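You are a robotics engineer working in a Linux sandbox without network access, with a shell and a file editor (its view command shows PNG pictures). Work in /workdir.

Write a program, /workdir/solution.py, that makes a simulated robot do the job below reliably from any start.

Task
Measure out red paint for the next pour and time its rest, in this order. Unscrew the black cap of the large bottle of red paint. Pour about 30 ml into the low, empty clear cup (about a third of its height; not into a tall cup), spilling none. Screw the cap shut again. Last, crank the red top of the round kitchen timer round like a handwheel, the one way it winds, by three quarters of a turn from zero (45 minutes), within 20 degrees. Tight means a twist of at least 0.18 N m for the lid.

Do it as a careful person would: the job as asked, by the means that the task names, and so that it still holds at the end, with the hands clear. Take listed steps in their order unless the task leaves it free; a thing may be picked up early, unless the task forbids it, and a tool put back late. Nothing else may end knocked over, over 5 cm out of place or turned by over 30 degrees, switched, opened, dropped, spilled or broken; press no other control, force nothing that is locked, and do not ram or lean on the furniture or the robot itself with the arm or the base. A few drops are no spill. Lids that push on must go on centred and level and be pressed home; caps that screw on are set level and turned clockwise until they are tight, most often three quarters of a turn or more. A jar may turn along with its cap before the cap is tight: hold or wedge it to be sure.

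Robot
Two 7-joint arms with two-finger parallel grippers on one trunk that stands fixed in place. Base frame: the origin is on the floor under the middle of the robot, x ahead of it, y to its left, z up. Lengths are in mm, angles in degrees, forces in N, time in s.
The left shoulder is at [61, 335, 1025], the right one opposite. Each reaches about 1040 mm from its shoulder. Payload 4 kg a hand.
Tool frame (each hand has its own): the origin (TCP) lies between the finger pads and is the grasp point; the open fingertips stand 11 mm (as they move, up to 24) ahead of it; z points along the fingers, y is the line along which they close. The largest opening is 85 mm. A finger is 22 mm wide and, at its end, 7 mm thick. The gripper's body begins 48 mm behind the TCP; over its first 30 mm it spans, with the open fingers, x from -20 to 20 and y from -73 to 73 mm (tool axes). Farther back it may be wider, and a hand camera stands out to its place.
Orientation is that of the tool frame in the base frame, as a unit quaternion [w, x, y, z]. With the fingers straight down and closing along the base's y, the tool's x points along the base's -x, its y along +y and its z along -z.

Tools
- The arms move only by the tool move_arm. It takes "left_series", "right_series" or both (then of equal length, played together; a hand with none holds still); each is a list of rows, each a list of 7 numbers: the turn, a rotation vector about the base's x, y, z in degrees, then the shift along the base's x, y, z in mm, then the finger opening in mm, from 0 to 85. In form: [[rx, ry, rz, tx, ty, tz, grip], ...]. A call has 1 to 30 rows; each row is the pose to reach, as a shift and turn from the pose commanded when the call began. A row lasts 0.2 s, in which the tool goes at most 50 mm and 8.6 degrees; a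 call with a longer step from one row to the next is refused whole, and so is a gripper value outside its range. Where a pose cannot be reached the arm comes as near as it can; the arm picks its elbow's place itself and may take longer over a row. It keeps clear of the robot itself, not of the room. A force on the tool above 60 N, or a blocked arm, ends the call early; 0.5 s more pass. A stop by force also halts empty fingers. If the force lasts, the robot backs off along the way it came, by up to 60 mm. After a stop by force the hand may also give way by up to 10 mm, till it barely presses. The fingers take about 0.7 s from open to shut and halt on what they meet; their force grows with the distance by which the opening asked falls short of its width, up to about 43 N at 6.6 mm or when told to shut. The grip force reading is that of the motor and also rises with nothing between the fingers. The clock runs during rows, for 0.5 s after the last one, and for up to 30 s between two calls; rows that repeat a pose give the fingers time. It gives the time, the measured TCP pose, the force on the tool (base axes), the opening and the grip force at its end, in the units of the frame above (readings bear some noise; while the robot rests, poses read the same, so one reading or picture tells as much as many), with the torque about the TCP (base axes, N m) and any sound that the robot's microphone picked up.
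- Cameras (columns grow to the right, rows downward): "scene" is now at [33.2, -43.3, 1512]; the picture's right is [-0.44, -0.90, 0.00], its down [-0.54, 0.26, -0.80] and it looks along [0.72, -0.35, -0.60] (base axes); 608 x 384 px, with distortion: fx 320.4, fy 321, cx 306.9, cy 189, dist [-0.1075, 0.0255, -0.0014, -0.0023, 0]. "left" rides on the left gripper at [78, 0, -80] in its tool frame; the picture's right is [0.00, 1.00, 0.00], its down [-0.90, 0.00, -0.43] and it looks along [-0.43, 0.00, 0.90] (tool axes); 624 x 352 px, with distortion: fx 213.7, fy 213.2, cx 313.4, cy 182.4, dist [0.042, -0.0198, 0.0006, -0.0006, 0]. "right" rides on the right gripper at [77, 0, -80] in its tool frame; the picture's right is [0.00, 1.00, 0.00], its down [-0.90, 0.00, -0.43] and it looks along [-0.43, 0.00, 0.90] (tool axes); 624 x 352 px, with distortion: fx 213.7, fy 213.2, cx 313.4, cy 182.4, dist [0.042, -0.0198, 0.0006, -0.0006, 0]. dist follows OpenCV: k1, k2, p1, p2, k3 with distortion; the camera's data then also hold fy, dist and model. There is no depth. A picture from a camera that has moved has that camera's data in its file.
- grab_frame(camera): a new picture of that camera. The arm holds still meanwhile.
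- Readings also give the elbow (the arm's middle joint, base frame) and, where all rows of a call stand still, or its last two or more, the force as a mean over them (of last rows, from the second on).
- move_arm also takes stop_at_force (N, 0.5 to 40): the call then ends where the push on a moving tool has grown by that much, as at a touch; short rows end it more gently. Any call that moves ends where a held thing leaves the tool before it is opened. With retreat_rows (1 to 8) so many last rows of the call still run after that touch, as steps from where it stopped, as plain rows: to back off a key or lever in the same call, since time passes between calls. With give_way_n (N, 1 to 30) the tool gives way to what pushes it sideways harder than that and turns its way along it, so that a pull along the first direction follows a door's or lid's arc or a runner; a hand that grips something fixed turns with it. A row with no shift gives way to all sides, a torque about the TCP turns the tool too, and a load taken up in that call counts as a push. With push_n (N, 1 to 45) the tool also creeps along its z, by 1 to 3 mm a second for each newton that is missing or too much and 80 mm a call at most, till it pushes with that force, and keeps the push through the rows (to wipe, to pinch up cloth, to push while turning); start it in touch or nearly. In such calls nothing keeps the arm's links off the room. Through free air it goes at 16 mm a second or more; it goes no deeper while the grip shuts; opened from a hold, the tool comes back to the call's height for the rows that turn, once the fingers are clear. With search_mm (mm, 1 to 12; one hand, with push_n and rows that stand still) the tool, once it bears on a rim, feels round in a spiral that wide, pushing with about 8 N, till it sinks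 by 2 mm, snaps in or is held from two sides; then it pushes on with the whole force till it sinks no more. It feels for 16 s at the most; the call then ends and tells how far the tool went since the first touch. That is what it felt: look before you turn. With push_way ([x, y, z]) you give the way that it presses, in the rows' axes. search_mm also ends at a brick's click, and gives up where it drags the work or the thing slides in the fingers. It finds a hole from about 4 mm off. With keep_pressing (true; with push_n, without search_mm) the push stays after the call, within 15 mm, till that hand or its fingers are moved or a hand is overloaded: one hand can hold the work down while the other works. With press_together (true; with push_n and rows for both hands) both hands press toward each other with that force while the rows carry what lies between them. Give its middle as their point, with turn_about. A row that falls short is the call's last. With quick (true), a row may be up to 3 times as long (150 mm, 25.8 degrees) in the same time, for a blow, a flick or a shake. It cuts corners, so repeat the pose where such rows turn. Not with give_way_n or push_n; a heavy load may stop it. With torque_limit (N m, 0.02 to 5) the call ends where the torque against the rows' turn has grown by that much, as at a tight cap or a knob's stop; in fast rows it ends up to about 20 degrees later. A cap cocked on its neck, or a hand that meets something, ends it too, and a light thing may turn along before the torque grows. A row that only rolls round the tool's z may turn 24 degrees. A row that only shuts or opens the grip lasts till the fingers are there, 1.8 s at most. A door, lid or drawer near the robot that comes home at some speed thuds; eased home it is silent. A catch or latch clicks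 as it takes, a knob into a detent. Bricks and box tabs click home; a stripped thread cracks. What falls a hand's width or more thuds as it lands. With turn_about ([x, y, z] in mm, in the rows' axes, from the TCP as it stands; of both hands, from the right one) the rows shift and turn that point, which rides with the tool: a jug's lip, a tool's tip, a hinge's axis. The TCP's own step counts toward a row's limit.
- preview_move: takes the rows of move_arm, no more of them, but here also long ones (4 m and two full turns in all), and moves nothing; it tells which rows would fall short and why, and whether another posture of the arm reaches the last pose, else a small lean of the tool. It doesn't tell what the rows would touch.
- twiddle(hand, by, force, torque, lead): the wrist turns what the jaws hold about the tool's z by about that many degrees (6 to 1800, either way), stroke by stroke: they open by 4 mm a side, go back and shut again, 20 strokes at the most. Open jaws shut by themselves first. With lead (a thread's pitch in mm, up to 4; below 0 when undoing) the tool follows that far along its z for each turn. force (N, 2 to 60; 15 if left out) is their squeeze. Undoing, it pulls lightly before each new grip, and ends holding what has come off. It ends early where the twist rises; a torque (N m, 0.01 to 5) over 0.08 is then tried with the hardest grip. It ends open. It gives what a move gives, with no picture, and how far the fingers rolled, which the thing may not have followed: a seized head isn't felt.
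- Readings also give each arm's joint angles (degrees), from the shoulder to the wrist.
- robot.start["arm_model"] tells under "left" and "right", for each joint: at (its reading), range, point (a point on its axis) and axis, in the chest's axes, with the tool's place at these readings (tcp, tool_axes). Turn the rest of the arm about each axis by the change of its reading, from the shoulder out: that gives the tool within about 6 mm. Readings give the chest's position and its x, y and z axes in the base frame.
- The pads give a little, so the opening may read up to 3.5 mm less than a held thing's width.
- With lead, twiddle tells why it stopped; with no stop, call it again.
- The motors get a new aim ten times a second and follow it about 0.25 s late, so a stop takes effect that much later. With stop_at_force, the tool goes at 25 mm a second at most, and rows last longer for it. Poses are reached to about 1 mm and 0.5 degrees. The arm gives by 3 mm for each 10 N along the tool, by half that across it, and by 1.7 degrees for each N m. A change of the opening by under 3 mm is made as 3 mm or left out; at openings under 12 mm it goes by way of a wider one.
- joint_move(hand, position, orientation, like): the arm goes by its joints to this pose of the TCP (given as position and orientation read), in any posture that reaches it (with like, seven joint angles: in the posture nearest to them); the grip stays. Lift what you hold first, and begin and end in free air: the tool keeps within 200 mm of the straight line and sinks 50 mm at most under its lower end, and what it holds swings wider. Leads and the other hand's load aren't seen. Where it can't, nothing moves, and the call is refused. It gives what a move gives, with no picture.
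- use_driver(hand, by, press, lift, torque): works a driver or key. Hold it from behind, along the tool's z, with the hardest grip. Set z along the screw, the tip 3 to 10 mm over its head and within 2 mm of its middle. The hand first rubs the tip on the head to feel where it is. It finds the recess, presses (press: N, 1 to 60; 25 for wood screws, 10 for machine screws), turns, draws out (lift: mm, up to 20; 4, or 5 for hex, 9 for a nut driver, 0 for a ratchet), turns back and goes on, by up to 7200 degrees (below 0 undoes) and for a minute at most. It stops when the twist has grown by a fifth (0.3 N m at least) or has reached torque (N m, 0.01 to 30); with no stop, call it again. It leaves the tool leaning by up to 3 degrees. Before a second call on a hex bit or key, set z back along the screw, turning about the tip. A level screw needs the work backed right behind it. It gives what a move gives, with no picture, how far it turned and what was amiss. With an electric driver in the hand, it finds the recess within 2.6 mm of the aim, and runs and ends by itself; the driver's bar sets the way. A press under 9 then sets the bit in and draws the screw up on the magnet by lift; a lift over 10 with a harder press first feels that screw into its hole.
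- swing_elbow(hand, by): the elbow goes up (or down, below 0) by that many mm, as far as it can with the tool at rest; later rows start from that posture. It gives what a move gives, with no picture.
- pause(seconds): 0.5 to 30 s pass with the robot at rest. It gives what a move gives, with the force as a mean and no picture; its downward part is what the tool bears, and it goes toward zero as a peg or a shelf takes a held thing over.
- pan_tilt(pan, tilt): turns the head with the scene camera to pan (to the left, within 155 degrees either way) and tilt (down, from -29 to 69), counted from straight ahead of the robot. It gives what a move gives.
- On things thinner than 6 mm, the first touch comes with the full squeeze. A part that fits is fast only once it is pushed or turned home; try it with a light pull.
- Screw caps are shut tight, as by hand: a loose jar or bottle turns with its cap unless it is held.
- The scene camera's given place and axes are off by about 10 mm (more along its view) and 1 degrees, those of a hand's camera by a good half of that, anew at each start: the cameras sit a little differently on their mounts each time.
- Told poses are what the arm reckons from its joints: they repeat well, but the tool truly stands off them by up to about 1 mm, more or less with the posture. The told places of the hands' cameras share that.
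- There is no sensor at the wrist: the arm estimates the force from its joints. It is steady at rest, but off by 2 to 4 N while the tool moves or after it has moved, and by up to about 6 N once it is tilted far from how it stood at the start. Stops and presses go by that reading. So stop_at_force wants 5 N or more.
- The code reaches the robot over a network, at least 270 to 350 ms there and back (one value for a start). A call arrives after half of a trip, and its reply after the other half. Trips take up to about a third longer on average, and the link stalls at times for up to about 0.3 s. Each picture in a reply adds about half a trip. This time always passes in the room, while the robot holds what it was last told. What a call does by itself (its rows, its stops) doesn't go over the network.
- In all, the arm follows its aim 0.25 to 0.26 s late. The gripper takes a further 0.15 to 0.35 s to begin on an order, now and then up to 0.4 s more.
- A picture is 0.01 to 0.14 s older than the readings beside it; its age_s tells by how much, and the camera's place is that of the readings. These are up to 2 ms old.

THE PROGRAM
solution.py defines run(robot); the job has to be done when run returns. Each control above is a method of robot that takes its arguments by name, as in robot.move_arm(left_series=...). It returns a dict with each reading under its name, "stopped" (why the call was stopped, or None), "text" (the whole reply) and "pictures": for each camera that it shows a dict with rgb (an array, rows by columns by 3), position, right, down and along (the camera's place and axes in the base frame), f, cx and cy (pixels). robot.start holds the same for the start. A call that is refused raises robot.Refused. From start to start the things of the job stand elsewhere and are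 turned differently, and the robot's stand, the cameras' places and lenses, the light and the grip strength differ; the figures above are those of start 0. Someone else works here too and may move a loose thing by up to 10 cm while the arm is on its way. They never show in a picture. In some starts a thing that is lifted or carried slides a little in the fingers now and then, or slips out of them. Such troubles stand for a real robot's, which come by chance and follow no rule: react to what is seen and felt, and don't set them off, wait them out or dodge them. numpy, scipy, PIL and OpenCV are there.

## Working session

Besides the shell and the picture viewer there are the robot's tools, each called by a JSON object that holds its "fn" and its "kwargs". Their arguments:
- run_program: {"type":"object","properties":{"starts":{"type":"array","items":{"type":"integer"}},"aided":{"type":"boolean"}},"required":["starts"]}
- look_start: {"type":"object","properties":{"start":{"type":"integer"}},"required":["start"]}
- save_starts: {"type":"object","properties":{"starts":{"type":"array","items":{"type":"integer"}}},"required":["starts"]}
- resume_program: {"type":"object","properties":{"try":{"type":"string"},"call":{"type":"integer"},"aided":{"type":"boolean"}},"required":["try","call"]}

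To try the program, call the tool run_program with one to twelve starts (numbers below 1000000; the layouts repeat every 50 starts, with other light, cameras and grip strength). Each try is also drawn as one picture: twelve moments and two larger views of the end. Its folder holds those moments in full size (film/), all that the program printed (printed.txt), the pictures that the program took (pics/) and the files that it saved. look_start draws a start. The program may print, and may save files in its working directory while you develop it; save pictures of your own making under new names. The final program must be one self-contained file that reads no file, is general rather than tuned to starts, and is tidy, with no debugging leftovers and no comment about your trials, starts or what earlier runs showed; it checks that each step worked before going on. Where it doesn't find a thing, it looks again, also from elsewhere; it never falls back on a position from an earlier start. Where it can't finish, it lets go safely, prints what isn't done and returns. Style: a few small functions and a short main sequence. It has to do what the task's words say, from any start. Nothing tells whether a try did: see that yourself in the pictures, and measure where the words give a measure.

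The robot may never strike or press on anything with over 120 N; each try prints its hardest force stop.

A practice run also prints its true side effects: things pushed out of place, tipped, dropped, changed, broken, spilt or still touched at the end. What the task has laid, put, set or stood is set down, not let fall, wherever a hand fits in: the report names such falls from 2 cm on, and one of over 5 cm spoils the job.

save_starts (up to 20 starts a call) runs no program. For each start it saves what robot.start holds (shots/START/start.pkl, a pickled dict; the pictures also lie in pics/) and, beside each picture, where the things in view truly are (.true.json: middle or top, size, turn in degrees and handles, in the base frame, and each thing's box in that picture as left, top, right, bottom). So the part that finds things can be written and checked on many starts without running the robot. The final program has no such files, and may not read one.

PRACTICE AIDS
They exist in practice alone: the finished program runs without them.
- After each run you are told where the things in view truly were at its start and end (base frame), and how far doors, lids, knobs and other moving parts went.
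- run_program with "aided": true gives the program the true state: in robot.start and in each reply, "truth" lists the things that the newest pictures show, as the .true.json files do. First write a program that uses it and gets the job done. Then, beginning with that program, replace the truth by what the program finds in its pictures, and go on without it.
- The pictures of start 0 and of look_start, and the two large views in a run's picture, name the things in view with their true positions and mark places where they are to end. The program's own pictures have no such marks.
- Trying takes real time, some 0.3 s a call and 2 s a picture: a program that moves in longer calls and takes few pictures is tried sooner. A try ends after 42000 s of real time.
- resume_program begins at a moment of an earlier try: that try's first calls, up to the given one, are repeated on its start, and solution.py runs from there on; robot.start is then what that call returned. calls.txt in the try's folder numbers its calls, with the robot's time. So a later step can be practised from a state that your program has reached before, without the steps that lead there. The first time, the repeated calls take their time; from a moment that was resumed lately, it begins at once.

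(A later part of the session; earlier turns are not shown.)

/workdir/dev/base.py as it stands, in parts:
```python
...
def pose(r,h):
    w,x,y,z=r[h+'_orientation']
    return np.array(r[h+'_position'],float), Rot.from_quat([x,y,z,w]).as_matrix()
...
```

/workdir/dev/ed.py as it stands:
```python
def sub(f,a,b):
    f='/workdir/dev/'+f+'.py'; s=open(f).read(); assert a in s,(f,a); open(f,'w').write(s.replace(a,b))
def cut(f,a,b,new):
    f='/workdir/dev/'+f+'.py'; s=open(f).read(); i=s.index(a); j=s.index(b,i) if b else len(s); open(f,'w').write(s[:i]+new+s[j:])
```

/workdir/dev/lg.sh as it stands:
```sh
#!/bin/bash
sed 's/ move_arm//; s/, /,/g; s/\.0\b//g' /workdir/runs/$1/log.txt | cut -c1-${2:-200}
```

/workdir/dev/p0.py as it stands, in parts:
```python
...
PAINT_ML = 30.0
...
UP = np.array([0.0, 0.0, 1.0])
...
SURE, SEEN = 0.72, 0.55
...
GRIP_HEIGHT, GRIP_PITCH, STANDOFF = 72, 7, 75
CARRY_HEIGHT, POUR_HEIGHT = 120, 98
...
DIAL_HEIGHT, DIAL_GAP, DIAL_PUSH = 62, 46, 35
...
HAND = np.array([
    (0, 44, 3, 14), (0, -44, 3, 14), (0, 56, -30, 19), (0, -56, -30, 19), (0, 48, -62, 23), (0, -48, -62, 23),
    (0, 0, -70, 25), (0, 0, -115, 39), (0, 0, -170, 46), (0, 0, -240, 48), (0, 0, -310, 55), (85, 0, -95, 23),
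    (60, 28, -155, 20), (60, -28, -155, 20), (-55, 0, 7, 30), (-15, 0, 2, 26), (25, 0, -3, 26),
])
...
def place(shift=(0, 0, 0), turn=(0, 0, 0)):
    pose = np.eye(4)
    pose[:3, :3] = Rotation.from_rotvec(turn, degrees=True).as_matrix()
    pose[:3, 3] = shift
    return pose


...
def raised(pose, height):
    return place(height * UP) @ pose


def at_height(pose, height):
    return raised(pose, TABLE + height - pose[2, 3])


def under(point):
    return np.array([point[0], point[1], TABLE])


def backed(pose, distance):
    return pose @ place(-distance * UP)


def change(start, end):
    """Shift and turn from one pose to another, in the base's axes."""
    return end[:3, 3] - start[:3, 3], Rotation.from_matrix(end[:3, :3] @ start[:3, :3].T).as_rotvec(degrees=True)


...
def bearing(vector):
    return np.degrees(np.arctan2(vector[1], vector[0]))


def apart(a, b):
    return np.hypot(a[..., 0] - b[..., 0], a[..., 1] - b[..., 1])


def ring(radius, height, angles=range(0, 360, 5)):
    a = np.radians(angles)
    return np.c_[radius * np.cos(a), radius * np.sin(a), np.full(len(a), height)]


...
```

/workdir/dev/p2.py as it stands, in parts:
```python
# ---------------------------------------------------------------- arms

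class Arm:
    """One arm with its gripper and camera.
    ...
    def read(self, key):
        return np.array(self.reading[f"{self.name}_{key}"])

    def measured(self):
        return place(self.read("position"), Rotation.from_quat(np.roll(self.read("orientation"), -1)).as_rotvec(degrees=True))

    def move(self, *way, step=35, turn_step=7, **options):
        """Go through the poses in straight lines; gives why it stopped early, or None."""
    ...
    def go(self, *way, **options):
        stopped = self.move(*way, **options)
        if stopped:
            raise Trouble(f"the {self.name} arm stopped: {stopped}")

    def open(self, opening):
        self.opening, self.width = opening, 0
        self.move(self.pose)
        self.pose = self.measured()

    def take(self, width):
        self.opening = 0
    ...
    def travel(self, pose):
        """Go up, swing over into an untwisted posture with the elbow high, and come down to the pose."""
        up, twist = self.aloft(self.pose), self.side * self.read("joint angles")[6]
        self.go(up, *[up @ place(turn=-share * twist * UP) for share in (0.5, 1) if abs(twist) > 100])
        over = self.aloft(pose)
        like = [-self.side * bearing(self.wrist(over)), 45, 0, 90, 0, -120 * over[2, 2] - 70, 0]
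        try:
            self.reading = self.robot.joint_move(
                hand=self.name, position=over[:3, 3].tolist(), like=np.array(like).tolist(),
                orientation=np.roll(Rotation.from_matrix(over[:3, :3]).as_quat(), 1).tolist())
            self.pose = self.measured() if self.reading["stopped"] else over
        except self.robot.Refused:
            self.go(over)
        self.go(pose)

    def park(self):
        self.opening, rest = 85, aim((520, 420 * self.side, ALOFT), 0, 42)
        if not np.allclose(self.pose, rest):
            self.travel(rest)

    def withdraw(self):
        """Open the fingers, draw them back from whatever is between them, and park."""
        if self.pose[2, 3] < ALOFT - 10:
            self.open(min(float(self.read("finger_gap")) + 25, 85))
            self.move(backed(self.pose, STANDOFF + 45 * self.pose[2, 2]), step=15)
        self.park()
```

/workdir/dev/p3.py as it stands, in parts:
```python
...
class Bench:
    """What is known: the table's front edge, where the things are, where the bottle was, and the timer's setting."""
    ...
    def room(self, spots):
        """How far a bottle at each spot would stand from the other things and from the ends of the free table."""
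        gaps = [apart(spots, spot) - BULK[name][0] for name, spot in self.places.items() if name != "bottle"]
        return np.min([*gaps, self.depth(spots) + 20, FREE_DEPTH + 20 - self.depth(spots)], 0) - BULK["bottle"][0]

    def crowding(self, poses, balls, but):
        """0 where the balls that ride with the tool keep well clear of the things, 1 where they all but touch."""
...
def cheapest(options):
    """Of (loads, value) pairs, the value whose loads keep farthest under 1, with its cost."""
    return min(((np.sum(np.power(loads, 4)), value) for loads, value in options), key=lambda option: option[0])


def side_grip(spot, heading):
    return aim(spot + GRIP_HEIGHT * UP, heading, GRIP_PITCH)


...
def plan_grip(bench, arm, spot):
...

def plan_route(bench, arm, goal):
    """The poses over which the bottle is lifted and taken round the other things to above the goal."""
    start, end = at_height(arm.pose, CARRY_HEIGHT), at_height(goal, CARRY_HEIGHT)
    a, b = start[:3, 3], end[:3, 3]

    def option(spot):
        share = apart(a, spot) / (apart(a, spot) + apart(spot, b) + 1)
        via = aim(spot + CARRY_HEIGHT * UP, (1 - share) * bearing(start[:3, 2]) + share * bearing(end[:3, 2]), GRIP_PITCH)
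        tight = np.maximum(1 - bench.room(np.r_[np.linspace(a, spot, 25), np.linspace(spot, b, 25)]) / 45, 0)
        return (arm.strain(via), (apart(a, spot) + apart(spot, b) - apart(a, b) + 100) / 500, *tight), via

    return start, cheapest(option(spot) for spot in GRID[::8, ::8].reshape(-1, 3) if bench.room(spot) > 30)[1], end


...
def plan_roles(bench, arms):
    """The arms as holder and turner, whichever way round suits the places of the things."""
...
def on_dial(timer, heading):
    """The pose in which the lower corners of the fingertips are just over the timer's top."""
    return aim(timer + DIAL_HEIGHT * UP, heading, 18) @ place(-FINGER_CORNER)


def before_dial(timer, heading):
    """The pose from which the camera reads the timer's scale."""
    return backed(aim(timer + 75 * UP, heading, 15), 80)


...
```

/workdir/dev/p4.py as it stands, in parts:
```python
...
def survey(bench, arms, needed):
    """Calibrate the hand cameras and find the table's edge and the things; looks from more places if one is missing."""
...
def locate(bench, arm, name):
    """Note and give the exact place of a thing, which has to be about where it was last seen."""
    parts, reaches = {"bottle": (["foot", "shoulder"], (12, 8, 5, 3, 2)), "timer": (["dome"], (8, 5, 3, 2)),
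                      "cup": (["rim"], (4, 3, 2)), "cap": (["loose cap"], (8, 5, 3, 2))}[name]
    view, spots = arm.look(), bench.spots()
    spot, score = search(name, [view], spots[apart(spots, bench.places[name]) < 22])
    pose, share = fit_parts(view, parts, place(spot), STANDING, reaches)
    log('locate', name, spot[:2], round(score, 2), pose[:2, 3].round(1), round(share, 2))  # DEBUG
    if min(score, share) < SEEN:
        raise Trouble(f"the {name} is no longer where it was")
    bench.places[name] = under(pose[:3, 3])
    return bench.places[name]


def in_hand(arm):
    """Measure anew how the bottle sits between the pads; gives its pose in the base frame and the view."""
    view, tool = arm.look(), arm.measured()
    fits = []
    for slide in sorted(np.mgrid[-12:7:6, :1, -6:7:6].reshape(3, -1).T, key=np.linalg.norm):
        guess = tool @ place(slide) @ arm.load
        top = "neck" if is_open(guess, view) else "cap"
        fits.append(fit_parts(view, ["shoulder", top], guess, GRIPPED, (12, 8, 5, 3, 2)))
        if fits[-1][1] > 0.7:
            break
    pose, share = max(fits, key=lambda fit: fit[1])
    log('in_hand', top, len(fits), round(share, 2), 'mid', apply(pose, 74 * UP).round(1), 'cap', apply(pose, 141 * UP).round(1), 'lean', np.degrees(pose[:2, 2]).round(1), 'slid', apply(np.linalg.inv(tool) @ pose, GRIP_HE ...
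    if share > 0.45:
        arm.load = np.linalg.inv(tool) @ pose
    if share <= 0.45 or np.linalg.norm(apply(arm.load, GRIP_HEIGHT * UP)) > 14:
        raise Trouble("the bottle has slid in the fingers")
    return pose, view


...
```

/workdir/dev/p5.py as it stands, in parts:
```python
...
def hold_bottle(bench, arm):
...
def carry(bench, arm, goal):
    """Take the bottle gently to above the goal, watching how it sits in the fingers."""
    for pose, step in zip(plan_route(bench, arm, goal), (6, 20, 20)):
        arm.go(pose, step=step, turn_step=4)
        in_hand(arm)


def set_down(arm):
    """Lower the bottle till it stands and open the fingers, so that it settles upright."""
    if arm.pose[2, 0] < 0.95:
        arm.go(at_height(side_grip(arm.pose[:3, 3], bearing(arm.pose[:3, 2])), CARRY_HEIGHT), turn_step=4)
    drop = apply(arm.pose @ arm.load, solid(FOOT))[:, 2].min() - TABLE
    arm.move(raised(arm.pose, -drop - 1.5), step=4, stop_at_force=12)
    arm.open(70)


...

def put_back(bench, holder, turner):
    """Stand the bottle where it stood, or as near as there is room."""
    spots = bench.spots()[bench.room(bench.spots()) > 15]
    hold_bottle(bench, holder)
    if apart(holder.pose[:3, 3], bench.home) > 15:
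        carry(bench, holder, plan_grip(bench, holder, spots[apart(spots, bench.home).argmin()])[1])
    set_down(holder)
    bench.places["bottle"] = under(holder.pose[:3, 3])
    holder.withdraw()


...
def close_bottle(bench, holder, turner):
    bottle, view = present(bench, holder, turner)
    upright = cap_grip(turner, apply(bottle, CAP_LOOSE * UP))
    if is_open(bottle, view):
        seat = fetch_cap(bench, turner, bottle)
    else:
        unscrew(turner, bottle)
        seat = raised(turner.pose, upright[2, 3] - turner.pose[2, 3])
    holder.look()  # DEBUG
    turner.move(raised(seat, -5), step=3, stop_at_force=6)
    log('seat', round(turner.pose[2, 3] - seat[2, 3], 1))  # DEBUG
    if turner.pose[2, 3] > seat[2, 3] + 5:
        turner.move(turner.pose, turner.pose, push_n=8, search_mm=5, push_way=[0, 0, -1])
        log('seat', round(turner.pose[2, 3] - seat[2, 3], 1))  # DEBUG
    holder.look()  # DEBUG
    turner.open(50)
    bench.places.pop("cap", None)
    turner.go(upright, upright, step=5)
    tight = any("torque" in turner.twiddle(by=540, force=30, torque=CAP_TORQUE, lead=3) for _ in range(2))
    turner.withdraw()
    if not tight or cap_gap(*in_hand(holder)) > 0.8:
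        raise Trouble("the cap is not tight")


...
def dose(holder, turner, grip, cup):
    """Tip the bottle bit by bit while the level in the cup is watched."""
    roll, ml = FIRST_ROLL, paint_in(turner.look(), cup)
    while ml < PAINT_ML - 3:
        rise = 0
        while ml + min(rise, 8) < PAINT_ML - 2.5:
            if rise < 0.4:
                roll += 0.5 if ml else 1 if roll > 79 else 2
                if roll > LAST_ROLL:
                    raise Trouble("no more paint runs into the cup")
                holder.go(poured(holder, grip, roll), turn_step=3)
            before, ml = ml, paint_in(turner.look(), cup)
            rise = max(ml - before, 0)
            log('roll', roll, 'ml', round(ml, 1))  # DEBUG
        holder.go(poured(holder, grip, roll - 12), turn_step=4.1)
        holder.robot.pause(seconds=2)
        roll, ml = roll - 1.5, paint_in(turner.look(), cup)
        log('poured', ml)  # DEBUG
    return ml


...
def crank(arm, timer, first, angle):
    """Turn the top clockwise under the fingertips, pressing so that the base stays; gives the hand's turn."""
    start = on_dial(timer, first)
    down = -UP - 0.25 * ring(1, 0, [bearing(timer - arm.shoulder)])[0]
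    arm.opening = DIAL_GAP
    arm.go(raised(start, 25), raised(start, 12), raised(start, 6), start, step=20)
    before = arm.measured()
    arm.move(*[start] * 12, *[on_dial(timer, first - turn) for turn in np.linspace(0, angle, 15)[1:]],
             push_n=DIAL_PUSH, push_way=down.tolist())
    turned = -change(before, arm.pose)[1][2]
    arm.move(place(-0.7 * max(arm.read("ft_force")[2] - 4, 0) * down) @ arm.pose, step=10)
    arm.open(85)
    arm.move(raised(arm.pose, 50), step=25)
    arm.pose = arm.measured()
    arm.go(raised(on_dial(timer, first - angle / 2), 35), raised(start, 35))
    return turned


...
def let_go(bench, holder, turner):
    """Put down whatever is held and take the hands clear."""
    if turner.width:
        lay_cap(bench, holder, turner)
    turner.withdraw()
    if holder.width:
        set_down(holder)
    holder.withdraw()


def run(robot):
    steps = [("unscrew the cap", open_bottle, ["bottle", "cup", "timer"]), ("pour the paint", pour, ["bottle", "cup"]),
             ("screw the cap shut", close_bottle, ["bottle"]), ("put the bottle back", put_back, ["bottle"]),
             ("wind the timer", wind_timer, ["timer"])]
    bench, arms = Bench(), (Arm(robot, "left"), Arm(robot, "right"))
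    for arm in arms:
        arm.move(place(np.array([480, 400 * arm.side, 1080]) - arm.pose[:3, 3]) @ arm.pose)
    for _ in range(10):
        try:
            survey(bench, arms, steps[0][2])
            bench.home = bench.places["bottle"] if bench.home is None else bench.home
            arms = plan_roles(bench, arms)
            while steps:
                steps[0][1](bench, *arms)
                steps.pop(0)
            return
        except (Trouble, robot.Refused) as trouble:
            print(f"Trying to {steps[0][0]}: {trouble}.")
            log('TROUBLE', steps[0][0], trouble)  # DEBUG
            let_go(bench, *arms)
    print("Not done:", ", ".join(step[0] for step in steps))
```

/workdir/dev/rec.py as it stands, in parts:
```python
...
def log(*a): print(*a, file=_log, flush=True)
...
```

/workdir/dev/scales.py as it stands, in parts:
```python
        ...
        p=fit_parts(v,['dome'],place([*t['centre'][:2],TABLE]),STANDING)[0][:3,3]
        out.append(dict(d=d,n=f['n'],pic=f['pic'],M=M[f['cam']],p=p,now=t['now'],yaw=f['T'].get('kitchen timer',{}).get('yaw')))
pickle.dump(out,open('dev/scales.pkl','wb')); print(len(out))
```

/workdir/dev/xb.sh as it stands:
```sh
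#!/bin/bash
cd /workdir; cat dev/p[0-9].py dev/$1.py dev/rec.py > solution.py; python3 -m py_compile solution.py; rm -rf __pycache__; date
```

View /workdir/runs/021_start8/film.png

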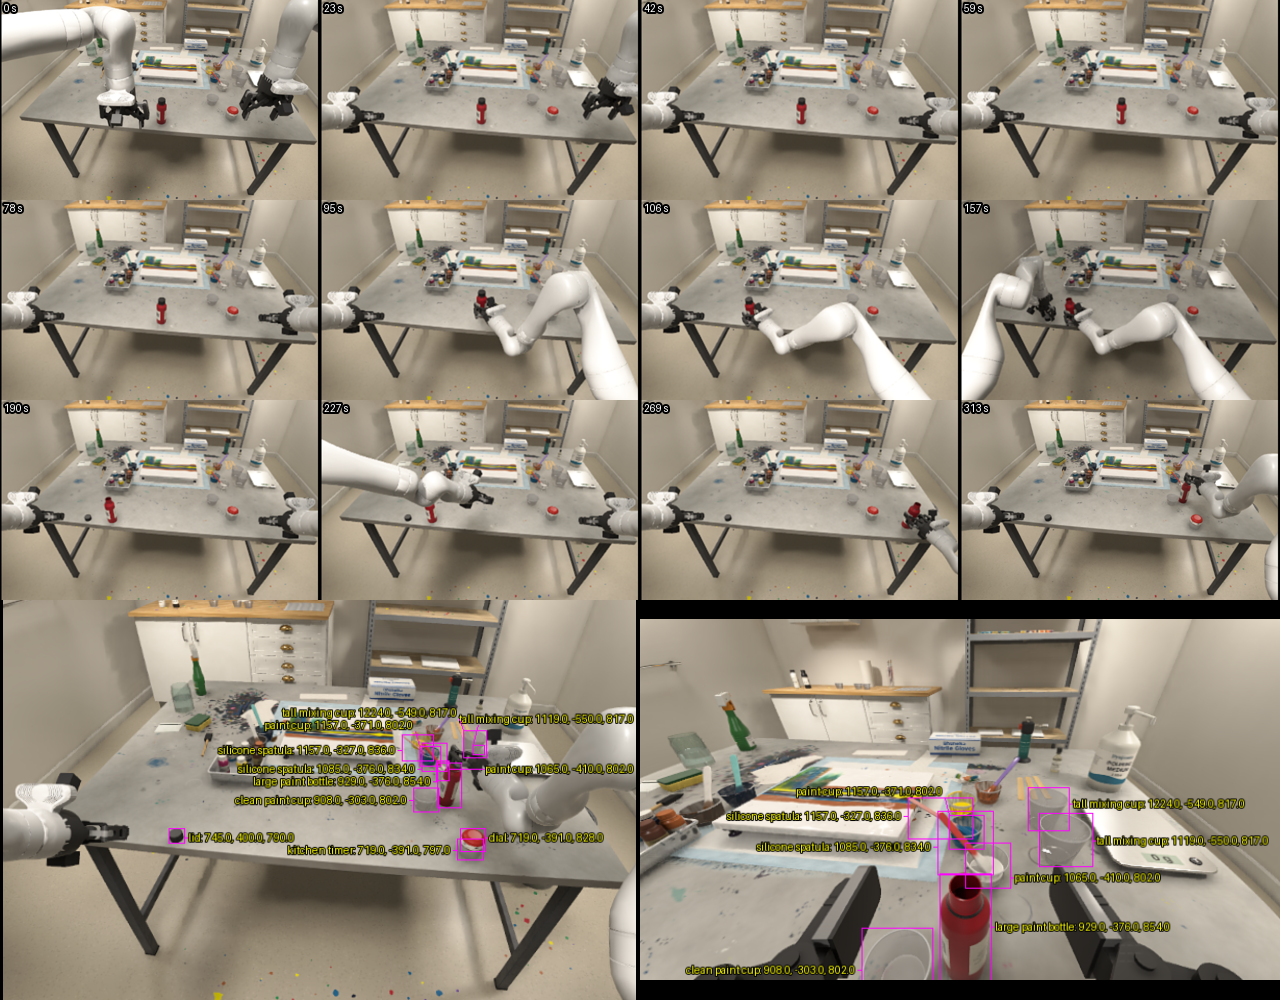

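```bash
cd /workdir && dev/lg.sh 021_start8 230 | sed -n '/pour>carry/,$p' | grep -v -E ' survey(>| )[lrp]|^mount' | sed 's/ T=\[[^]]*\]//'; grep '^#133' runs/021_start8/log.txt
```

```text
#67 t=174.1 pour>carry right p=[737.7,260.3,900.5] F=[1.1,0.9,1.9] gap=48.8 J=[35,69,-12,72,1,-43,10] 
#67   truth large p [744,266,854] y116 t0 
in_hand cap 12 0.19 mid [737.6 260.  890.1] cap [738.8 259.5 957.1] lean [ 1.  -0.4] slid [-12.4   0.2   1.2]
TROUBLE pour the paint the bottle has slid in the fingers
#69 t=177.2 let_go>set_down right p=[737.9,260.3,900.2] F=[1.1,0.6,3.1] gap=48.8 J=[35,70,-12,72,2,-45,10] stopped in row 6 (right hand): the force on the tool changed by as much as was asked; the commanded pose
#70 t=178.6 let_go>set_down>open right p=[737.8,259.9,899.8] F=[1,0.8,2.2] gap=70.7 J=[35,70,-12,72,1,-44,10] 
#71 t=179.9 let_go>withdraw>open right p=[737.8,260,900.1] F=[1,0.8,2.1] gap=85.2 J=[35,69,-12,72,1,-44,10] 
#72 t=181.7 let_go>withdraw right p=[685.5,214.1,908.3] F=[2.3,1.6,1.7] gap=85.2 J=[33,63,-12,89,1,-55,10] 
#73 t=183.3 let_go>withdraw>park>travel right p=[685.9,214.6,1019] F=[0.7,0.3,1.3] gap=85.2 J=[33,51,-13,90,-2,-43,11] 
#74 t=189.2 let_go>withdraw>park>travel joint_move right p=[535.7,-425.9,1019.7] F=[2.2,0.3,1.5] gap=85.2 J=[-79,14,-68,127,-7,0,25] 
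#75 t=190.3 let_go>withdraw>park>travel right p=[520.3,-419.6,1020.1] F=[1.5,0.7,1.6] gap=85.2 J=[-87,14,-75,130,-7,0,25] 
survey {'timer': ([782.5,-387.5],0.9900000095367432),'cap': ([747.5,400],1),'cup': ([910,-302.5],0.699999988079071),'bottle': ([745,265],1)}
survey {'timer': ([782.5,-387.5],1),'cap': ([747.5,400],1),'cup': ([910,-302.5],0.8100000023841858),'bottle': ([745,265],1)}
#98 t=240.6 pour>hold_bottle>travel right p=[535.5,-425.3,1020.1] F=[-0.1,0.1,1.4] gap=85.2 J=[-80,15,-68,127,-8,1,26] 
#99 t=246.7 pour>hold_bottle>travel joint_move right p=[633.3,167.1,1019.7] F=[1.7,-0.4,2.2] gap=85.2 J=[33,45,-12,105,-1,-53,9] 
#100 t=247.9 pour>hold_bottle>travel right p=[632.4,166.9,985.6] F=[2.7,-0.2,2.7] gap=85.2 J=[33,49,-11,106,0,-57,9] 
locate bottle [747.5 267.5] 0.76 [743.6 265.4] 0.85
#102 t=250.1 pour>hold_bottle right p=[688.3,216.4,861.7] F=[1,0.2,2.8] gap=85.2 J=[35,69,-10,86,2,-58,8] 
locate bottle [747.5 267.5] 0.85 [743.2 264.9] 0.83
#104 t=251.6 pour>hold_bottle right p=[698.7,225.7,859] F=[-0.3,-0.3,2.8] gap=85.2 J=[35,70,-10,83,2,-55,8] 
#105 t=253.4 pour>hold_bottle>close_on_bottle right p=[743,265.5,851.7] F=[0.2,-0.6,3.1] gap=85.2 J=[36,75,-9,67,2,-45,8] 
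#106 t=255.5 pour>hold_bottle>close_on_bottle>take right p=[743.3,265.3,852.5] F=[0.5,-0.2,3.1] gap=48.8 J=[36,75,-9,67,2,-45,8] 
#107 t=258.2 pour>carry right p=[743.3,264.8,900] F=[1.1,-0.1,-1] gap=48.8 J=[36,70,-10,70,1,-42,8] 
#107   truth large p [743,265,901] y116 t0 
in_hand neck 1 0.73 mid [742.7 265.  900.9] cap [742.9 265.2 967.9] lean [0.2 0.2] slid [-1.1 -0.5 -0.2]
#109 t=265.6 pour>carry right p=[697.2,-324.8,900.3] F=[1.5,-0.9,0.7] gap=48.8 J=[-11,57,8,121,35,-85,-6] 
#109   truth large p [697,-325,897] y95 t2 
#110 t=268.6 pour>carry right p=[679.9,-540.1,899.4] F=[2.4,-0.1,1.7] gap=48.8 J=[-30,59,16,110,51,-86,-17] 
#110   truth large p [680,-541,896] y87 t1 
#111   truth large p [679,-541,896] y87 t1 
in_hand neck 12 0.65 mid [ 678.5 -540.6  895.7] cap [ 676.8 -540.8  962.7] lean [-1.5 -0.1] slid [-5.8  0.2 -0.7]
#112 t=273.1 pour>carry right p=[922.8,-402.4,899.6] F=[0.9,-1.2,1.1] gap=48.8 J=[-5,66,8,80,14,-50,-15] 
#112   truth large p [922,-403,893] y77 t3 
#113   truth large p [922,-403,894] y77 t3 
in_hand neck 1 0.71 mid [ 920.7 -402.7  892.9] cap [ 918.3 -403.   959.9] lean [-2.1 -0.3] slid [-8.9  0.2 -0.9]
#114 t=274.6 pour>travel left p=[536.2,425.3,1019.7] F=[-0.2,1.3,1.4] gap=84.8 J=[-80,15,-68,127,-31,1,49] 
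#115 t=279.6 pour>travel joint_move left p=[810.6,-145.3,1019.9] F=[-0.1,2.1,1.3] gap=84.8 J=[8,63,-45,47,4,27,42] 
#116 t=281.1 pour>travel left p=[810.6,-144.8,902] F=[0.2,1.7,2.1] gap=84.8 J=[6,73,-49,53,5,16,49] 
locate cup [ 907.5 -302.5] 0.9 [ 907.7 -302.8] 0.9
#118 t=287 pour right p=[923.8,-379.1,883.9] F=[0.9,-0.1,0.2] gap=48.8 J=[12,72,34,80,7,-54,28] 
#118   truth large p [923,-385,882] y74 t63 
#119   truth large p [922,-390,880] y75 t63 
in_hand neck 12 0.64 mid [ 921.7 -388.6  880.1] cap [ 910.9 -329.6  909.9] lean [-9.3 50.5] slid [-12.2   0.4  -1.6]
locate cup [ 910.  -302.5] 0.99 [ 907.5 -302.7] 0.99
#121 t=289.3 pour right p=[926.5,-375.5,883.9] F=[1.6,-0.8,1] gap=48.8 J=[12,72,34,80,7,-54,28] 
#121   truth large p [925,-386,879] y75 t63 
#122   truth large p [925,-386,880] y75 t63 
in_hand neck 12 0.67 mid [ 924.4 -386.9  879.3] cap [ 912.  -328.3  909.2] lean [-10.6  50.1] slid [-14.3   0.6  -1.6]
TROUBLE pour the paint the bottle has slid in the fingers
#123 t=291.2 let_go>withdraw>open left p=[810.5,-144.8,901.7] F=[0.5,1.5,1.4] gap=84.8 J=[6,73,-49,53,5,16,49] 
#123   truth large p [925,-387,880] y75 t63 
#124 t=293 let_go>withdraw left p=[786.5,-105.8,927.6] F=[-1.4,1.5,0.9] gap=84.8 J=[0,67,-50,64,5,13,49] 
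#124   truth large p [925,-386,880] y75 t63 
#125 t=294.4 let_go>withdraw>park>travel left p=[786.3,-106.3,1019.2] F=[-0.8,1.7,-0.3] gap=84.8 J=[1,59,-48,59,3,22,44] 
#125   truth large p [925,-387,880] y75 t63 
#126 t=298.9 let_go>withdraw>park>travel joint_move left p=[535.2,425.9,1019.2] F=[0.5,1.1,0.6] gap=84.8 J=[-80,15,-68,128,-13,0,32] 
#127 t=299.9 let_go>withdraw>park>travel left p=[520.2,420,1019.9] F=[-0.9,0,0] gap=84.8 J=[-88,14,-76,130,-13,0,32] 
#128 t=303.9 let_go>set_down right p=[926.3,-374.9,900.9] F=[1.2,-0.5,0.9] gap=48.8 J=[-2,66,8,80,10,-50,-13] 
#128   truth large p [924,-375,890] y77 t5 
#129 t=306.4 let_go>set_down right p=[927,-375.8,875.6] F=[0.9,-0.2,11.3] gap=48.8 J=[-2,68,8,79,11,-49,-13] 
#129   truth large p [924,-376,865] y77 t4 
#130 t=308.2 let_go>set_down>open right p=[927.1,-375.8,875.8] F=[2.1,-0.3,4.8] gap=70.4 J=[-2,68,8,79,11,-49,-13] 
#130   truth large p [929,-376,854] y77 t0 
#131 t=309.6 let_go>withdraw>open right p=[927,-375.8,875.5] F=[1.5,-0.4,4.4] gap=85.2 J=[-2,68,8,79,11,-49,-13] 
#132 t=311.4 let_go>withdraw right p=[858.7,-377.9,878.2] F=[2.3,0,4.6] gap=85.2 J=[-2,64,8,94,10,-62,-10] 
#132   truth dial [719,-391,828] y t 0; kitchen [719,-391,797] y151 t0 
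#133 t=313 let_go>withdraw>park>travel right p=[858.2,-377.9,1011] F=[1.7,-0.4,0.8] gap=85.2 J=[-3,48,7,97,14,-49,-13] 
#133 t=313.0 let_go>withdraw>park>travel move_arm right p=[858.2, -377.9, 1011.0] F=[1.7, -0.4, 0.8] T=[0.13, -0.33, 0.01] gap=85.2 J=[-3, 48, 7, 97, 14, -49, -13] 
```

```bash
cd /workdir && cat > /tmp/e.py <<'EOF'
import sys; sys.path.insert(0,'/workdir/dev')
from ed import *
sub('p2','''        self.move(self.pose)
        self.pose = self.measured()

    def take''','''        self.move(self.pose)

    def take''')
sub('p2','''        stopped = self.move(*way, **options)
        if stopped:''','''        stopped = self.move(*way, **options)
        if stopped == "it fell short" and np.linalg.norm(change(self.pose, way[-1])[0]) < 30:
            stopped = self.move(way[-1], **options)
        if stopped:''')
sub('p2','''            self.move(backed(self.pose, STANDOFF + 45 * self.pose[2, 2]), step=15)''','''            clear = raised(self.pose, 28)
            self.move(clear, backed(clear, STANDOFF * (1 + clear[2, 2])), step=15)''')
sub('p3','''def plan_route(''','''def plan_stand(bench, arm, near):
    """The grip with which the bottle can be stood at a spot, or as near to it as there is room."""
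    def option(spot):
        cost, grip = plan_grip(bench, arm, spot)
        return (cost ** 0.25, (apart(spot, near) / 60) ** 0.25, max(1.3 - bench.room(spot) / 20, 0)), grip

    return cheapest(option(under(near) + shift) for shift in [0, *np.vstack([ring(r, 0, range(0, 360, 30)) for r in (35, 70, 110)])])


def plan_route(''')
sub('p4','if min(score, share) < SEEN:','if score < 0.25 or share < SEEN:')
sub('p4','GRIP_HEIGHT * UP)) > 14','GRIP_HEIGHT * UP)) > 22')
sub('p4','fits[-1][1] > 0.7','fits[-1][1] > 0.64')
cut('p5','def put_back(','# ------------','''def put_back(bench, holder, turner):
    hold_bottle(bench, holder)
    if apart(holder.pose[:3, 3], bench.home) > 15:
        carry(bench, holder, plan_stand(bench, holder, bench.home)[1])
    set_down(holder)
    bench.places["bottle"] = under(in_hand(holder)[0][:3, 3])
    holder.withdraw()


''')
sub('p5','''    if arm.pose[2, 0] < 0.95:
        arm.go(at_height(side_grip(arm.pose[:3, 3], bearing(arm.pose[:3, 2])), CARRY_HEIGHT), turn_step=4)
''','')
sub('p5','''    if holder.width:
        set_down(holder)
''','''    if holder.width:
        here = side_grip(under(holder.pose[:3, 3]), bearing(holder.pose[:3, 2]))
        if holder.pose[2, 0] < 0.95:
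            holder.go(at_height(here, CARRY_HEIGHT), turn_step=4)
        if bench.crowding([here], HAND, "bottle") > 1:
            holder.go(*plan_route(bench, holder, plan_stand(bench, holder, here[:3, 3])[1]), step=10, turn_step=3)
        set_down(holder)
''')
sub('p5','''    turner.open(50)
''','''    turner.open(50)
    turner.pose = turner.measured()
''')
sub('p5','while ml < PAINT_ML - 3:','while ml < PAINT_ML - 7:')
sub('p5','while ml + min(rise, 8) < PAINT_ML - 2.5:','while ml + np.clip(rise, 3.8, 8) < PAINT_ML:')
cut('p5','    for _ in range(10):\n        try:',None,'''    for tries_left in range(10, -1, -1):
        try:
            let_go(bench, *arms)
            if tries_left:
                survey(bench, arms, steps[0][2])
                bench.home = bench.places["bottle"] if bench.home is None else bench.home
                arms = plan_roles(bench, arms)
                while steps:
                    steps[0][1](bench, *arms)
                    steps.pop(0)
                return
        except (Trouble, robot.Refused) as trouble:
            print(f"Trying to {steps[0][0]}: {trouble}.")
            log('TROUBLE', steps[0][0], trouble)  # DEBUG
    print("Not done:", ", ".join(step[0] for step in steps))
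''')
EOF
python3 /tmp/e.py; cat > dev/x1.py <<'EOF'
CFG = [dict(stroke=40, mid=35), dict(stroke=40, mid=35), dict(stroke=40, mid=-35), dict(stroke=40, mid=-35),
       dict(stroke=70, mid=0, give=6), dict(stroke=40, mid=35, push=44), dict(stroke=40, mid=35, give=6)]
def run(robot):
    bench, arms = Bench(), (Arm(robot, "left"), Arm(robot, "right"))
    for arm in arms:
        arm.move(place(np.array([480, 400 * arm.side, 1080]) - arm.pose[:3, 3]) @ arm.pose)
    arm = arms[1]; arm.park()
    T = {t['name']: t for t in robot.start['truth']}
    def st():
        for t in robot.grab_frame(camera='right')['truth']: T[t['name']] = t
        return np.array([*T['dial']['centre'][:2], T['dial']['now'], T['kitchen timer']['yaw']])
    for c in CFG:
        timer = under(T['dial']['centre'])
        first = bearing(timer - arm.shoulder) + c['mid'] + c['stroke'] / 2
        arm.travel(raised(before_dial(timer, first), 60))
        a = st()
        start = on_dial(timer, first)
        down = -UP - c.get('lean', 0.25) * ring(1, 0, [bearing(timer - arm.shoulder)])[0]
        arm.opening = DIAL_GAP
        arm.go(raised(start, 25), raised(start, 12), raised(start, 6), start, step=20)
        before = arm.measured(); J0 = arm.read('joint angles').round()
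        o = dict(give_way_n=c['give']) if 'give' in c else {}
        try:
            s = arm.move(*[start] * 10, *[on_dial(timer, first - turn) for turn in np.linspace(0, c['stroke'], 21)[1:]], push_n=c.get('push', 35), push_way=down.tolist(), **o)
        except robot.Refused: s = 'refused'
        turned = -change(before, arm.pose)[1][2]; F = arm.read('ft_force'); J1 = arm.read('joint angles').round()
        arm.move(place(-0.7 * max(arm.read("ft_force")[2] - 4, 0) * down) @ arm.pose, step=10)
        arm.open(85)
        arm.move(raised(arm.pose, 50), step=25)
        arm.pose = arm.measured()
        log('S', c, 'hand', round(turned, 1), 'd', (st() - a).round(1), F, J0, J1, (s or '')[:50])
EOF
dev/xb.sh x1
```

```text
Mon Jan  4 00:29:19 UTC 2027
```

{"fn": "run_program", "kwargs": {"starts": [5,2,17], "aided": true}}

```text
start 5: the program ran to its end; ended at 192 s after 75 calls; force stops 0; side effects: none; picture: runs/022_start5/film.png
truly, at the start (base frame, mm): large paint bottle middle [904.0, 416.0, 854.0], turned -49.0 degrees; clean paint cup middle [918.0, -35.0, 802.0], turned 51.0 degrees; dial middle [802.0, -258.0, 828.0], turned to 0.0 degrees (shut 0.0, open 355.0)
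truly, at the end (base frame, mm): large paint bottle middle [904.0, 416.0, 854.0], turned -49.0 degrees; clean paint cup middle [918.0, -35.0, 802.0], turned 51.0 degrees; dial middle [800.0, -261.0, 828.0], turned to 260.7 degrees (shut 0.0, open 355.0); kitchen timer middle [800.0, -261.0, 797.0], turned -98.0 degrees; paint cup middle [1125.0, -206.0, 802.0], turned -86.0 degrees; silicone spatula middle [1140.0, -169.0, 834.0], turned 69.0 degrees; tall mixing cup middle [1199.0, -337.0, 817.0], turned -86.0 degrees
truly, parts that move: dial turns from 0 (shut) to 355 (open) degrees: 0 at the start, 0 to 261.6 on the way, 260.7 at the end

start 2: the program ran to its end; ended at 193 s after 75 calls; force stops 0; side effects: none; picture: runs/022_start2/film.png
truly, at the start (base frame, mm): large paint bottle middle [787.0, 146.0, 854.0], turned 43.0 degrees; clean paint cup middle [793.0, 48.0, 802.0], turned -71.0 degrees; dial middle [874.0, -216.0, 828.0], turned to 0.0 degrees (shut 0.0, open 355.0); lid middle [787.0, 146.0, 921.0], turned 43.0 degrees
truly, at the end (base frame, mm): large paint bottle middle [787.0, 146.0, 854.0], turned 43.0 degrees; clean paint cup middle [793.0, 48.0, 802.0], turned -71.0 degrees; dial middle [893.0, -233.0, 828.0], turned to 242.6 degrees (shut 0.0, open 355.0); kitchen timer middle [893.0, -233.0, 797.0], turned 144.0 degrees; paint cup middle [1091.0, -244.0, 802.0], turned -88.0 degrees; silicone spatula middle [1107.0, -206.0, 834.0], turned 67.0 degrees; silicone spatula middle [1173.0, -150.0, 836.0], turned 97.0 degrees; paint cup middle [1178.0, -193.0, 802.0], turned -88.0 degrees; tall mixing cup middle [1161.0, -376.0, 817.0], turned -88.0 degrees; lid middle [787.0, 146.0, 921.0],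 turned 43.0 degrees; tall mixing cup middle [1266.0, -363.0, 817.0], turned -88.0 degrees; paint cup middle [1284.0, -168.0, 801.0], turned -88.0 degrees
truly, parts that move: dial turns from 0 (shut) to 355 (open) degrees: 0 at the start, 0 to 243.1 on the way, 242.6 at the end

start 17: the program ran to its end; ended at 190 s after 75 calls; force stops 0; side effects: none; picture: runs/022_start17/film.png
truly, at the start (base frame, mm): large paint bottle middle [774.0, 307.0, 854.0], turned 84.0 degrees; clean paint cup middle [751.0, -12.0, 802.0], turned 74.0 degrees; dial middle [892.0, -174.0, 828.0], turned to 0.0 degrees (shut 0.0, open 355.0); lid middle [774.0, 307.0, 921.0], turned 84.0 degrees
truly, at the end (base frame, mm): large paint bottle middle [774.0, 307.0, 854.0], turned 84.0 degrees; clean paint cup middle [751.0, -12.0, 802.0], turned 74.0 degrees; dial middle [899.0, -194.0, 828.0], turned to 239.1 degrees (shut 0.0, open 355.0); kitchen timer middle [899.0, -194.0, 797.0], turned -164.0 degrees; silicone spatula middle [1113.0, -259.0, 834.0], turned 65.0 degrees; paint cup middle [1096.0, -295.0, 802.0], turned -90.0 degrees; silicone spatula middle [1181.0, -204.0, 836.0], turned 95.0 degrees; paint cup middle [1184.0, -248.0, 802.0], turned -90.0 degrees; lid middle [774.0, 307.0, 921.0], turned 84.0 degrees; tall mixing cup middle [1161.0, -430.0, 817.0], turned -90.0 degrees; paint cup middle [1291.0, -226.0, 801.0], turned -90.0 degrees
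truly, parts that move: dial turns from 0 (shut) to 355 (open) degrees: 0 at the start, 0 to 239.7 on the way, 239.1 at the end
```

```bash
cd /workdir; ls; ls dev; ls runs | tail -20; grep '^S ' runs/022_start{5,2,17}/log.txt; cat dev/x1.py
```

```text
dev
pics
runs
shots
solution.py
start0
tab.py
base.py
build.sh
e1.py
e2.py
e3.py
e4.py
e5.py
e6.py
ed.py
fing.pkl
fing0.py
fing1.py
fitprof.py
lay.pkl
lay.py
lg.sh
lib.py
mont.py
off.py
old_p4.txt
p0.py
p1.py
p2.py
p3.py
p4.py
p5.py
rec.py
scales.pkl
scales.py
sum.py
tcup.py
theld.py
tplan.py
tplan2.py
tsearch.py
v0.py
v018
x1.py
xb.sh
018_start4
018_start5
018_start6
018_start7
019_start2
020_start1
020_start2
020_start6
020_start7
021_start0
021_start10
021_start11
021_start12
021_start5
021_start6
021_start8
021_start9
022_start17
022_start2
022_start5
runs/022_start5/log.txt:S {'stroke': 40, 'mid': 35} hand 40.0 d [-1.   0.  38.5 -1. ] [-2.  -2.7 36.2] [ -0.  76.  44.  64.  63. -96. -54.] [ 18.  66.  35. 106.  25. -76. -34.] 
runs/022_start5/log.txt:S {'stroke': 40, 'mid': 35} hand 39.3 d [ 0.  -1.  28.8  0. ] [ 6.   0.1 34.7] [  0.  76.  44.  65.  63. -95. -54.] [ 18.  66.  35. 105.  24. -75. -33.] it fell short
runs/022_start5/log.txt:S {'stroke': 40, 'mid': -35} hand 40.4 d [ 0.   0.  34.1  1. ] [-8.4 -2.8 37.1] [ 30.  59.  22. 106. -25. -48. -10.] [  39.   71.   18.   67. -107.  -60.   44.] 
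runs/022_start5/log.txt:S {'stroke': 40, 'mid': -35} hand 39.8 d [-1.   0.  35.9  0. ] [ 2.9 -2.5 35.6] [ 30.  59.  21. 106. -25. -49.  -9.] [  38.   72.   18.   66. -107.  -61.   47.] 
runs/022_start5/log.txt:S {'stroke': 70, 'mid': 0, 'give': 6} hand 69.7 d [ 0.  -1.  66.9 -2. ] [ 5.4  0.5 35. ] [  2.  64.  29.  90.  57. -76. -39.] [ 34.  73.  10.  88. -64. -71.  13.] it fell short
runs/022_start5/log.txt:S {'stroke': 40, 'mid': 35, 'push': 44} hand 39.2 d [ 0.  -1.  29.5  0. ] [-1.2 -2.4  3.6] [  0.  76.  44.  65.  62. -96. -54.] [ 16.  66.  33. 106.  23. -78. -32.] stopped in row 30 (right hand): the arm was blocke
runs/022_start5/log.txt:S {'stroke': 40, 'mid': 35, 'give': 6} hand 39.6 d [ 0.   0.  32.6  0. ] [ 0.9 -1.8 34.4] [ -0.  76.  44.  65.  62. -96. -54.] [ 13.  72.  26. 104.  16. -89. -22.] it fell short
runs/022_start2/log.txt:S {'stroke': 40, 'mid': 35} hand 39.7 d [ 1.   0.  32.4  1. ] [ 2.4  0.2 -0.8] [ -3.  83.  40.  38.  64. -85. -69.] [ 17.  68.  31.  89.  26. -64. -37.] stopped in row 30 (right hand): the arm was blocke
runs/022_start2/log.txt:S {'stroke': 40, 'mid': 35} hand 39.5 d [ 0.   1.  32.6  0. ] [-0.2 -0.6  2.1] [ -3.  83.  40.  38.  64. -85. -69.] [ 17.  68.  31.  89.  25. -64. -36.] stopped in row 30 (right hand): the arm was blocke
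runs/022_start2/log.txt:S {'stroke': 40, 'mid': -35} hand 40.9 d [  8.   -3.   26.8 -17. ] [-0.3  0.4  3.7] [ 30.  63.  24.  89. -28. -37.  -6.] [  35.   81.   17.   39. -114.  -66.   66.] stopped in row 30 (right hand): the arm was blocke
runs/022_start2/log.txt:S {'stroke': 40, 'mid': -35} hand 39.6 d [ 3.   1.  31.9 -2. ] [-1.4  0.5  4.2] [ 29.  64.  22.  87. -29. -36.  -4.] [  34.   81.   16.   39. -111.  -64.   61.] stopped in row 30 (right hand): the arm was blocke
runs/022_start2/log.txt:S {'stroke': 70, 'mid': 0, 'give': 6} hand 69.4 d [-2.  -4.  57.7 -5. ] [0.5 0.5 3.3] [  4.  70.  28.  69.  58. -67. -52.] [ 39.  78.  26.  68. -79. -50.  28.] stopped in row 30 (right hand): the arm was blocke
runs/022_start2/log.txt:S {'stroke': 40, 'mid': 35, 'push': 44} hand 39.2 d [ 2.   1.  31.4 -2. ] [ 0.8 -0.5  2.1] [ -7.  83.  30.  34.  74. -80. -70.] [ 11.  67.  20.  87.  27. -60. -27.] stopped in row 30 (right hand): the arm was blocke
runs/022_start2/log.txt:S {'stroke': 40, 'mid': 35, 'give': 6} hand 38.8 d [  7.  -13.   35.9  -3. ] [1.3 0.3 1.7] [ -7.  83.  29.  32.  74. -80. -71.] [  7.  71.  14.  86.  23. -68. -17.] stopped in row 30 (right hand): the arm was blocke
runs/022_start17/log.txt:S {'stroke': 40, 'mid': 35} hand 39.2 d [ 1.   1.  31.8  0. ] [-1.8 -1.7  4.4] [ -5.  86.  29.  25.  75. -78. -75.] [ 14.  68.  20.  83.  28. -56. -29.] stopped in row 30 (right hand): the arm was blocke
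runs/022_start17/log.txt:S {'stroke': 40, 'mid': 35} hand 39.5 d [ 3.  -6.  26.4 -7. ] [-1.7  0.   3. ] [ -5.  86.  30.  23.  74. -78. -76.] [ 14.  68.  21.  83.  28. -56. -30.] stopped in row 30 (right hand): the arm was blocke
runs/022_start17/log.txt:S {'stroke': 40, 'mid': -35} hand 39.7 d [ 0.  -1.  35.1  1. ] [-0.7  0.6  2. ] [ 33.  66.  26.  83. -30. -32.  -6.] [  35.   86.   18.   27. -116.  -67.   71.] stopped in row 30 (right hand): the arm was blocke
runs/022_start17/log.txt:S {'stroke': 40, 'mid': -35} hand 39.4 d [ 0.   0.  35.7 -1. ] [-1.7  0.   1.9] [ 32.  65.  25.  83. -29. -32.  -5.] [  35.   86.   17.   27. -115.  -66.   72.] stopped in row 30 (right hand): the arm was blocke
runs/022_start17/log.txt:S {'stroke': 70, 'mid': 0, 'give': 6} hand 68.5 d [ 0.  -3.  55.5 -6. ] [-2.  -1.   4.1] [  5.  72.  27.  64.  60. -65. -55.] [ 37.  82.  19.  62. -71. -59.  29.] stopped in row 30 (right hand): the arm was blocke
runs/022_start17/log.txt:S {'stroke': 40, 'mid': 35, 'push': 44} hand 39.3 d [ 0. -1. 30. -2.] [-1.  -1.4  2.8] [ -6.  87.  33.  22.  72. -79. -77.] [ 14.  69.  23.  83.  27. -59. -30.] stopped in row 30 (right hand): the arm was blocke
runs/022_start17/log.txt:S {'stroke': 40, 'mid': 35, 'give': 6} hand 38.9 d [  3.  -10.   30.5  -8. ] [-0.9  0.5  3.2] [ -6.  87.  32.  22.  73. -79. -77.] [ 10.  75.  15.  81.  20. -71. -16.] stopped in row 30 (right hand): the arm was blocke
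CFG = [dict(stroke=40, mid=35), dict(stroke=40, mid=35), dict(stroke=40, mid=-35), dict(stroke=40, mid=-35),
       dict(stroke=70, mid=0, give=6), dict(stroke=40, mid=35, push=44), dict(stroke=40, mid=35, give=6)]
def run(robot):
    bench, arms = Bench(), (Arm(robot, "left"), Arm(robot, "right"))
    for arm in arms:
        arm.move(place(np.array([480, 400 * arm.side, 1080]) - arm.pose[:3, 3]) @ arm.pose)
    arm = arms[1]; arm.park()
    T = {t['name']: t for t in robot.start['truth']}
    def st():
        for t in robot.grab_frame(camera='right')['truth']: T[t['name']] = t
        return np.array([*T['dial']['centre'][:2], T['dial']['now'], T['kitchen timer']['yaw']])
    for c in CFG:
        timer = under(T['dial']['centre'])
        first = bearing(timer - arm.shoulder) + c['mid'] + c['stroke'] / 2
        arm.travel(raised(before_dial(timer, first), 60))
        a = st()
        start = on_dial(timer, first)
        down = -UP - c.get('lean', 0.25) * ring(1, 0, [bearing(timer - arm.shoulder)])[0]
        arm.opening = DIAL_GAP
        arm.go(raised(start, 25), raised(start, 12), raised(start, 6), start, step=20)
        before = arm.measured(); J0 = arm.read('joint angles').round()
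        o = dict(give_way_n=c['give']) if 'give' in c else {}
        try:
            s = arm.move(*[start] * 10, *[on_dial(timer, first - turn) for turn in np.linspace(0, c['stroke'], 21)[1:]], push_n=c.get('push', 35), push_way=down.tolist(), **o)
        except robot.Refused: s = 'refused'
        turned = -change(before, arm.pose)[1][2]; F = arm.read('ft_force'); J1 = arm.read('joint angles').round()
        arm.move(place(-0.7 * max(arm.read("ft_force")[2] - 4, 0) * down) @ arm.pose, step=10)
        arm.open(85)
        arm.move(raised(arm.pose, 50), step=25)
        arm.pose = arm.measured()
        log('S', c, 'hand', round(turned, 1), 'd', (st() - a).round(1), F, J0, J1, (s or '')[:50])
```

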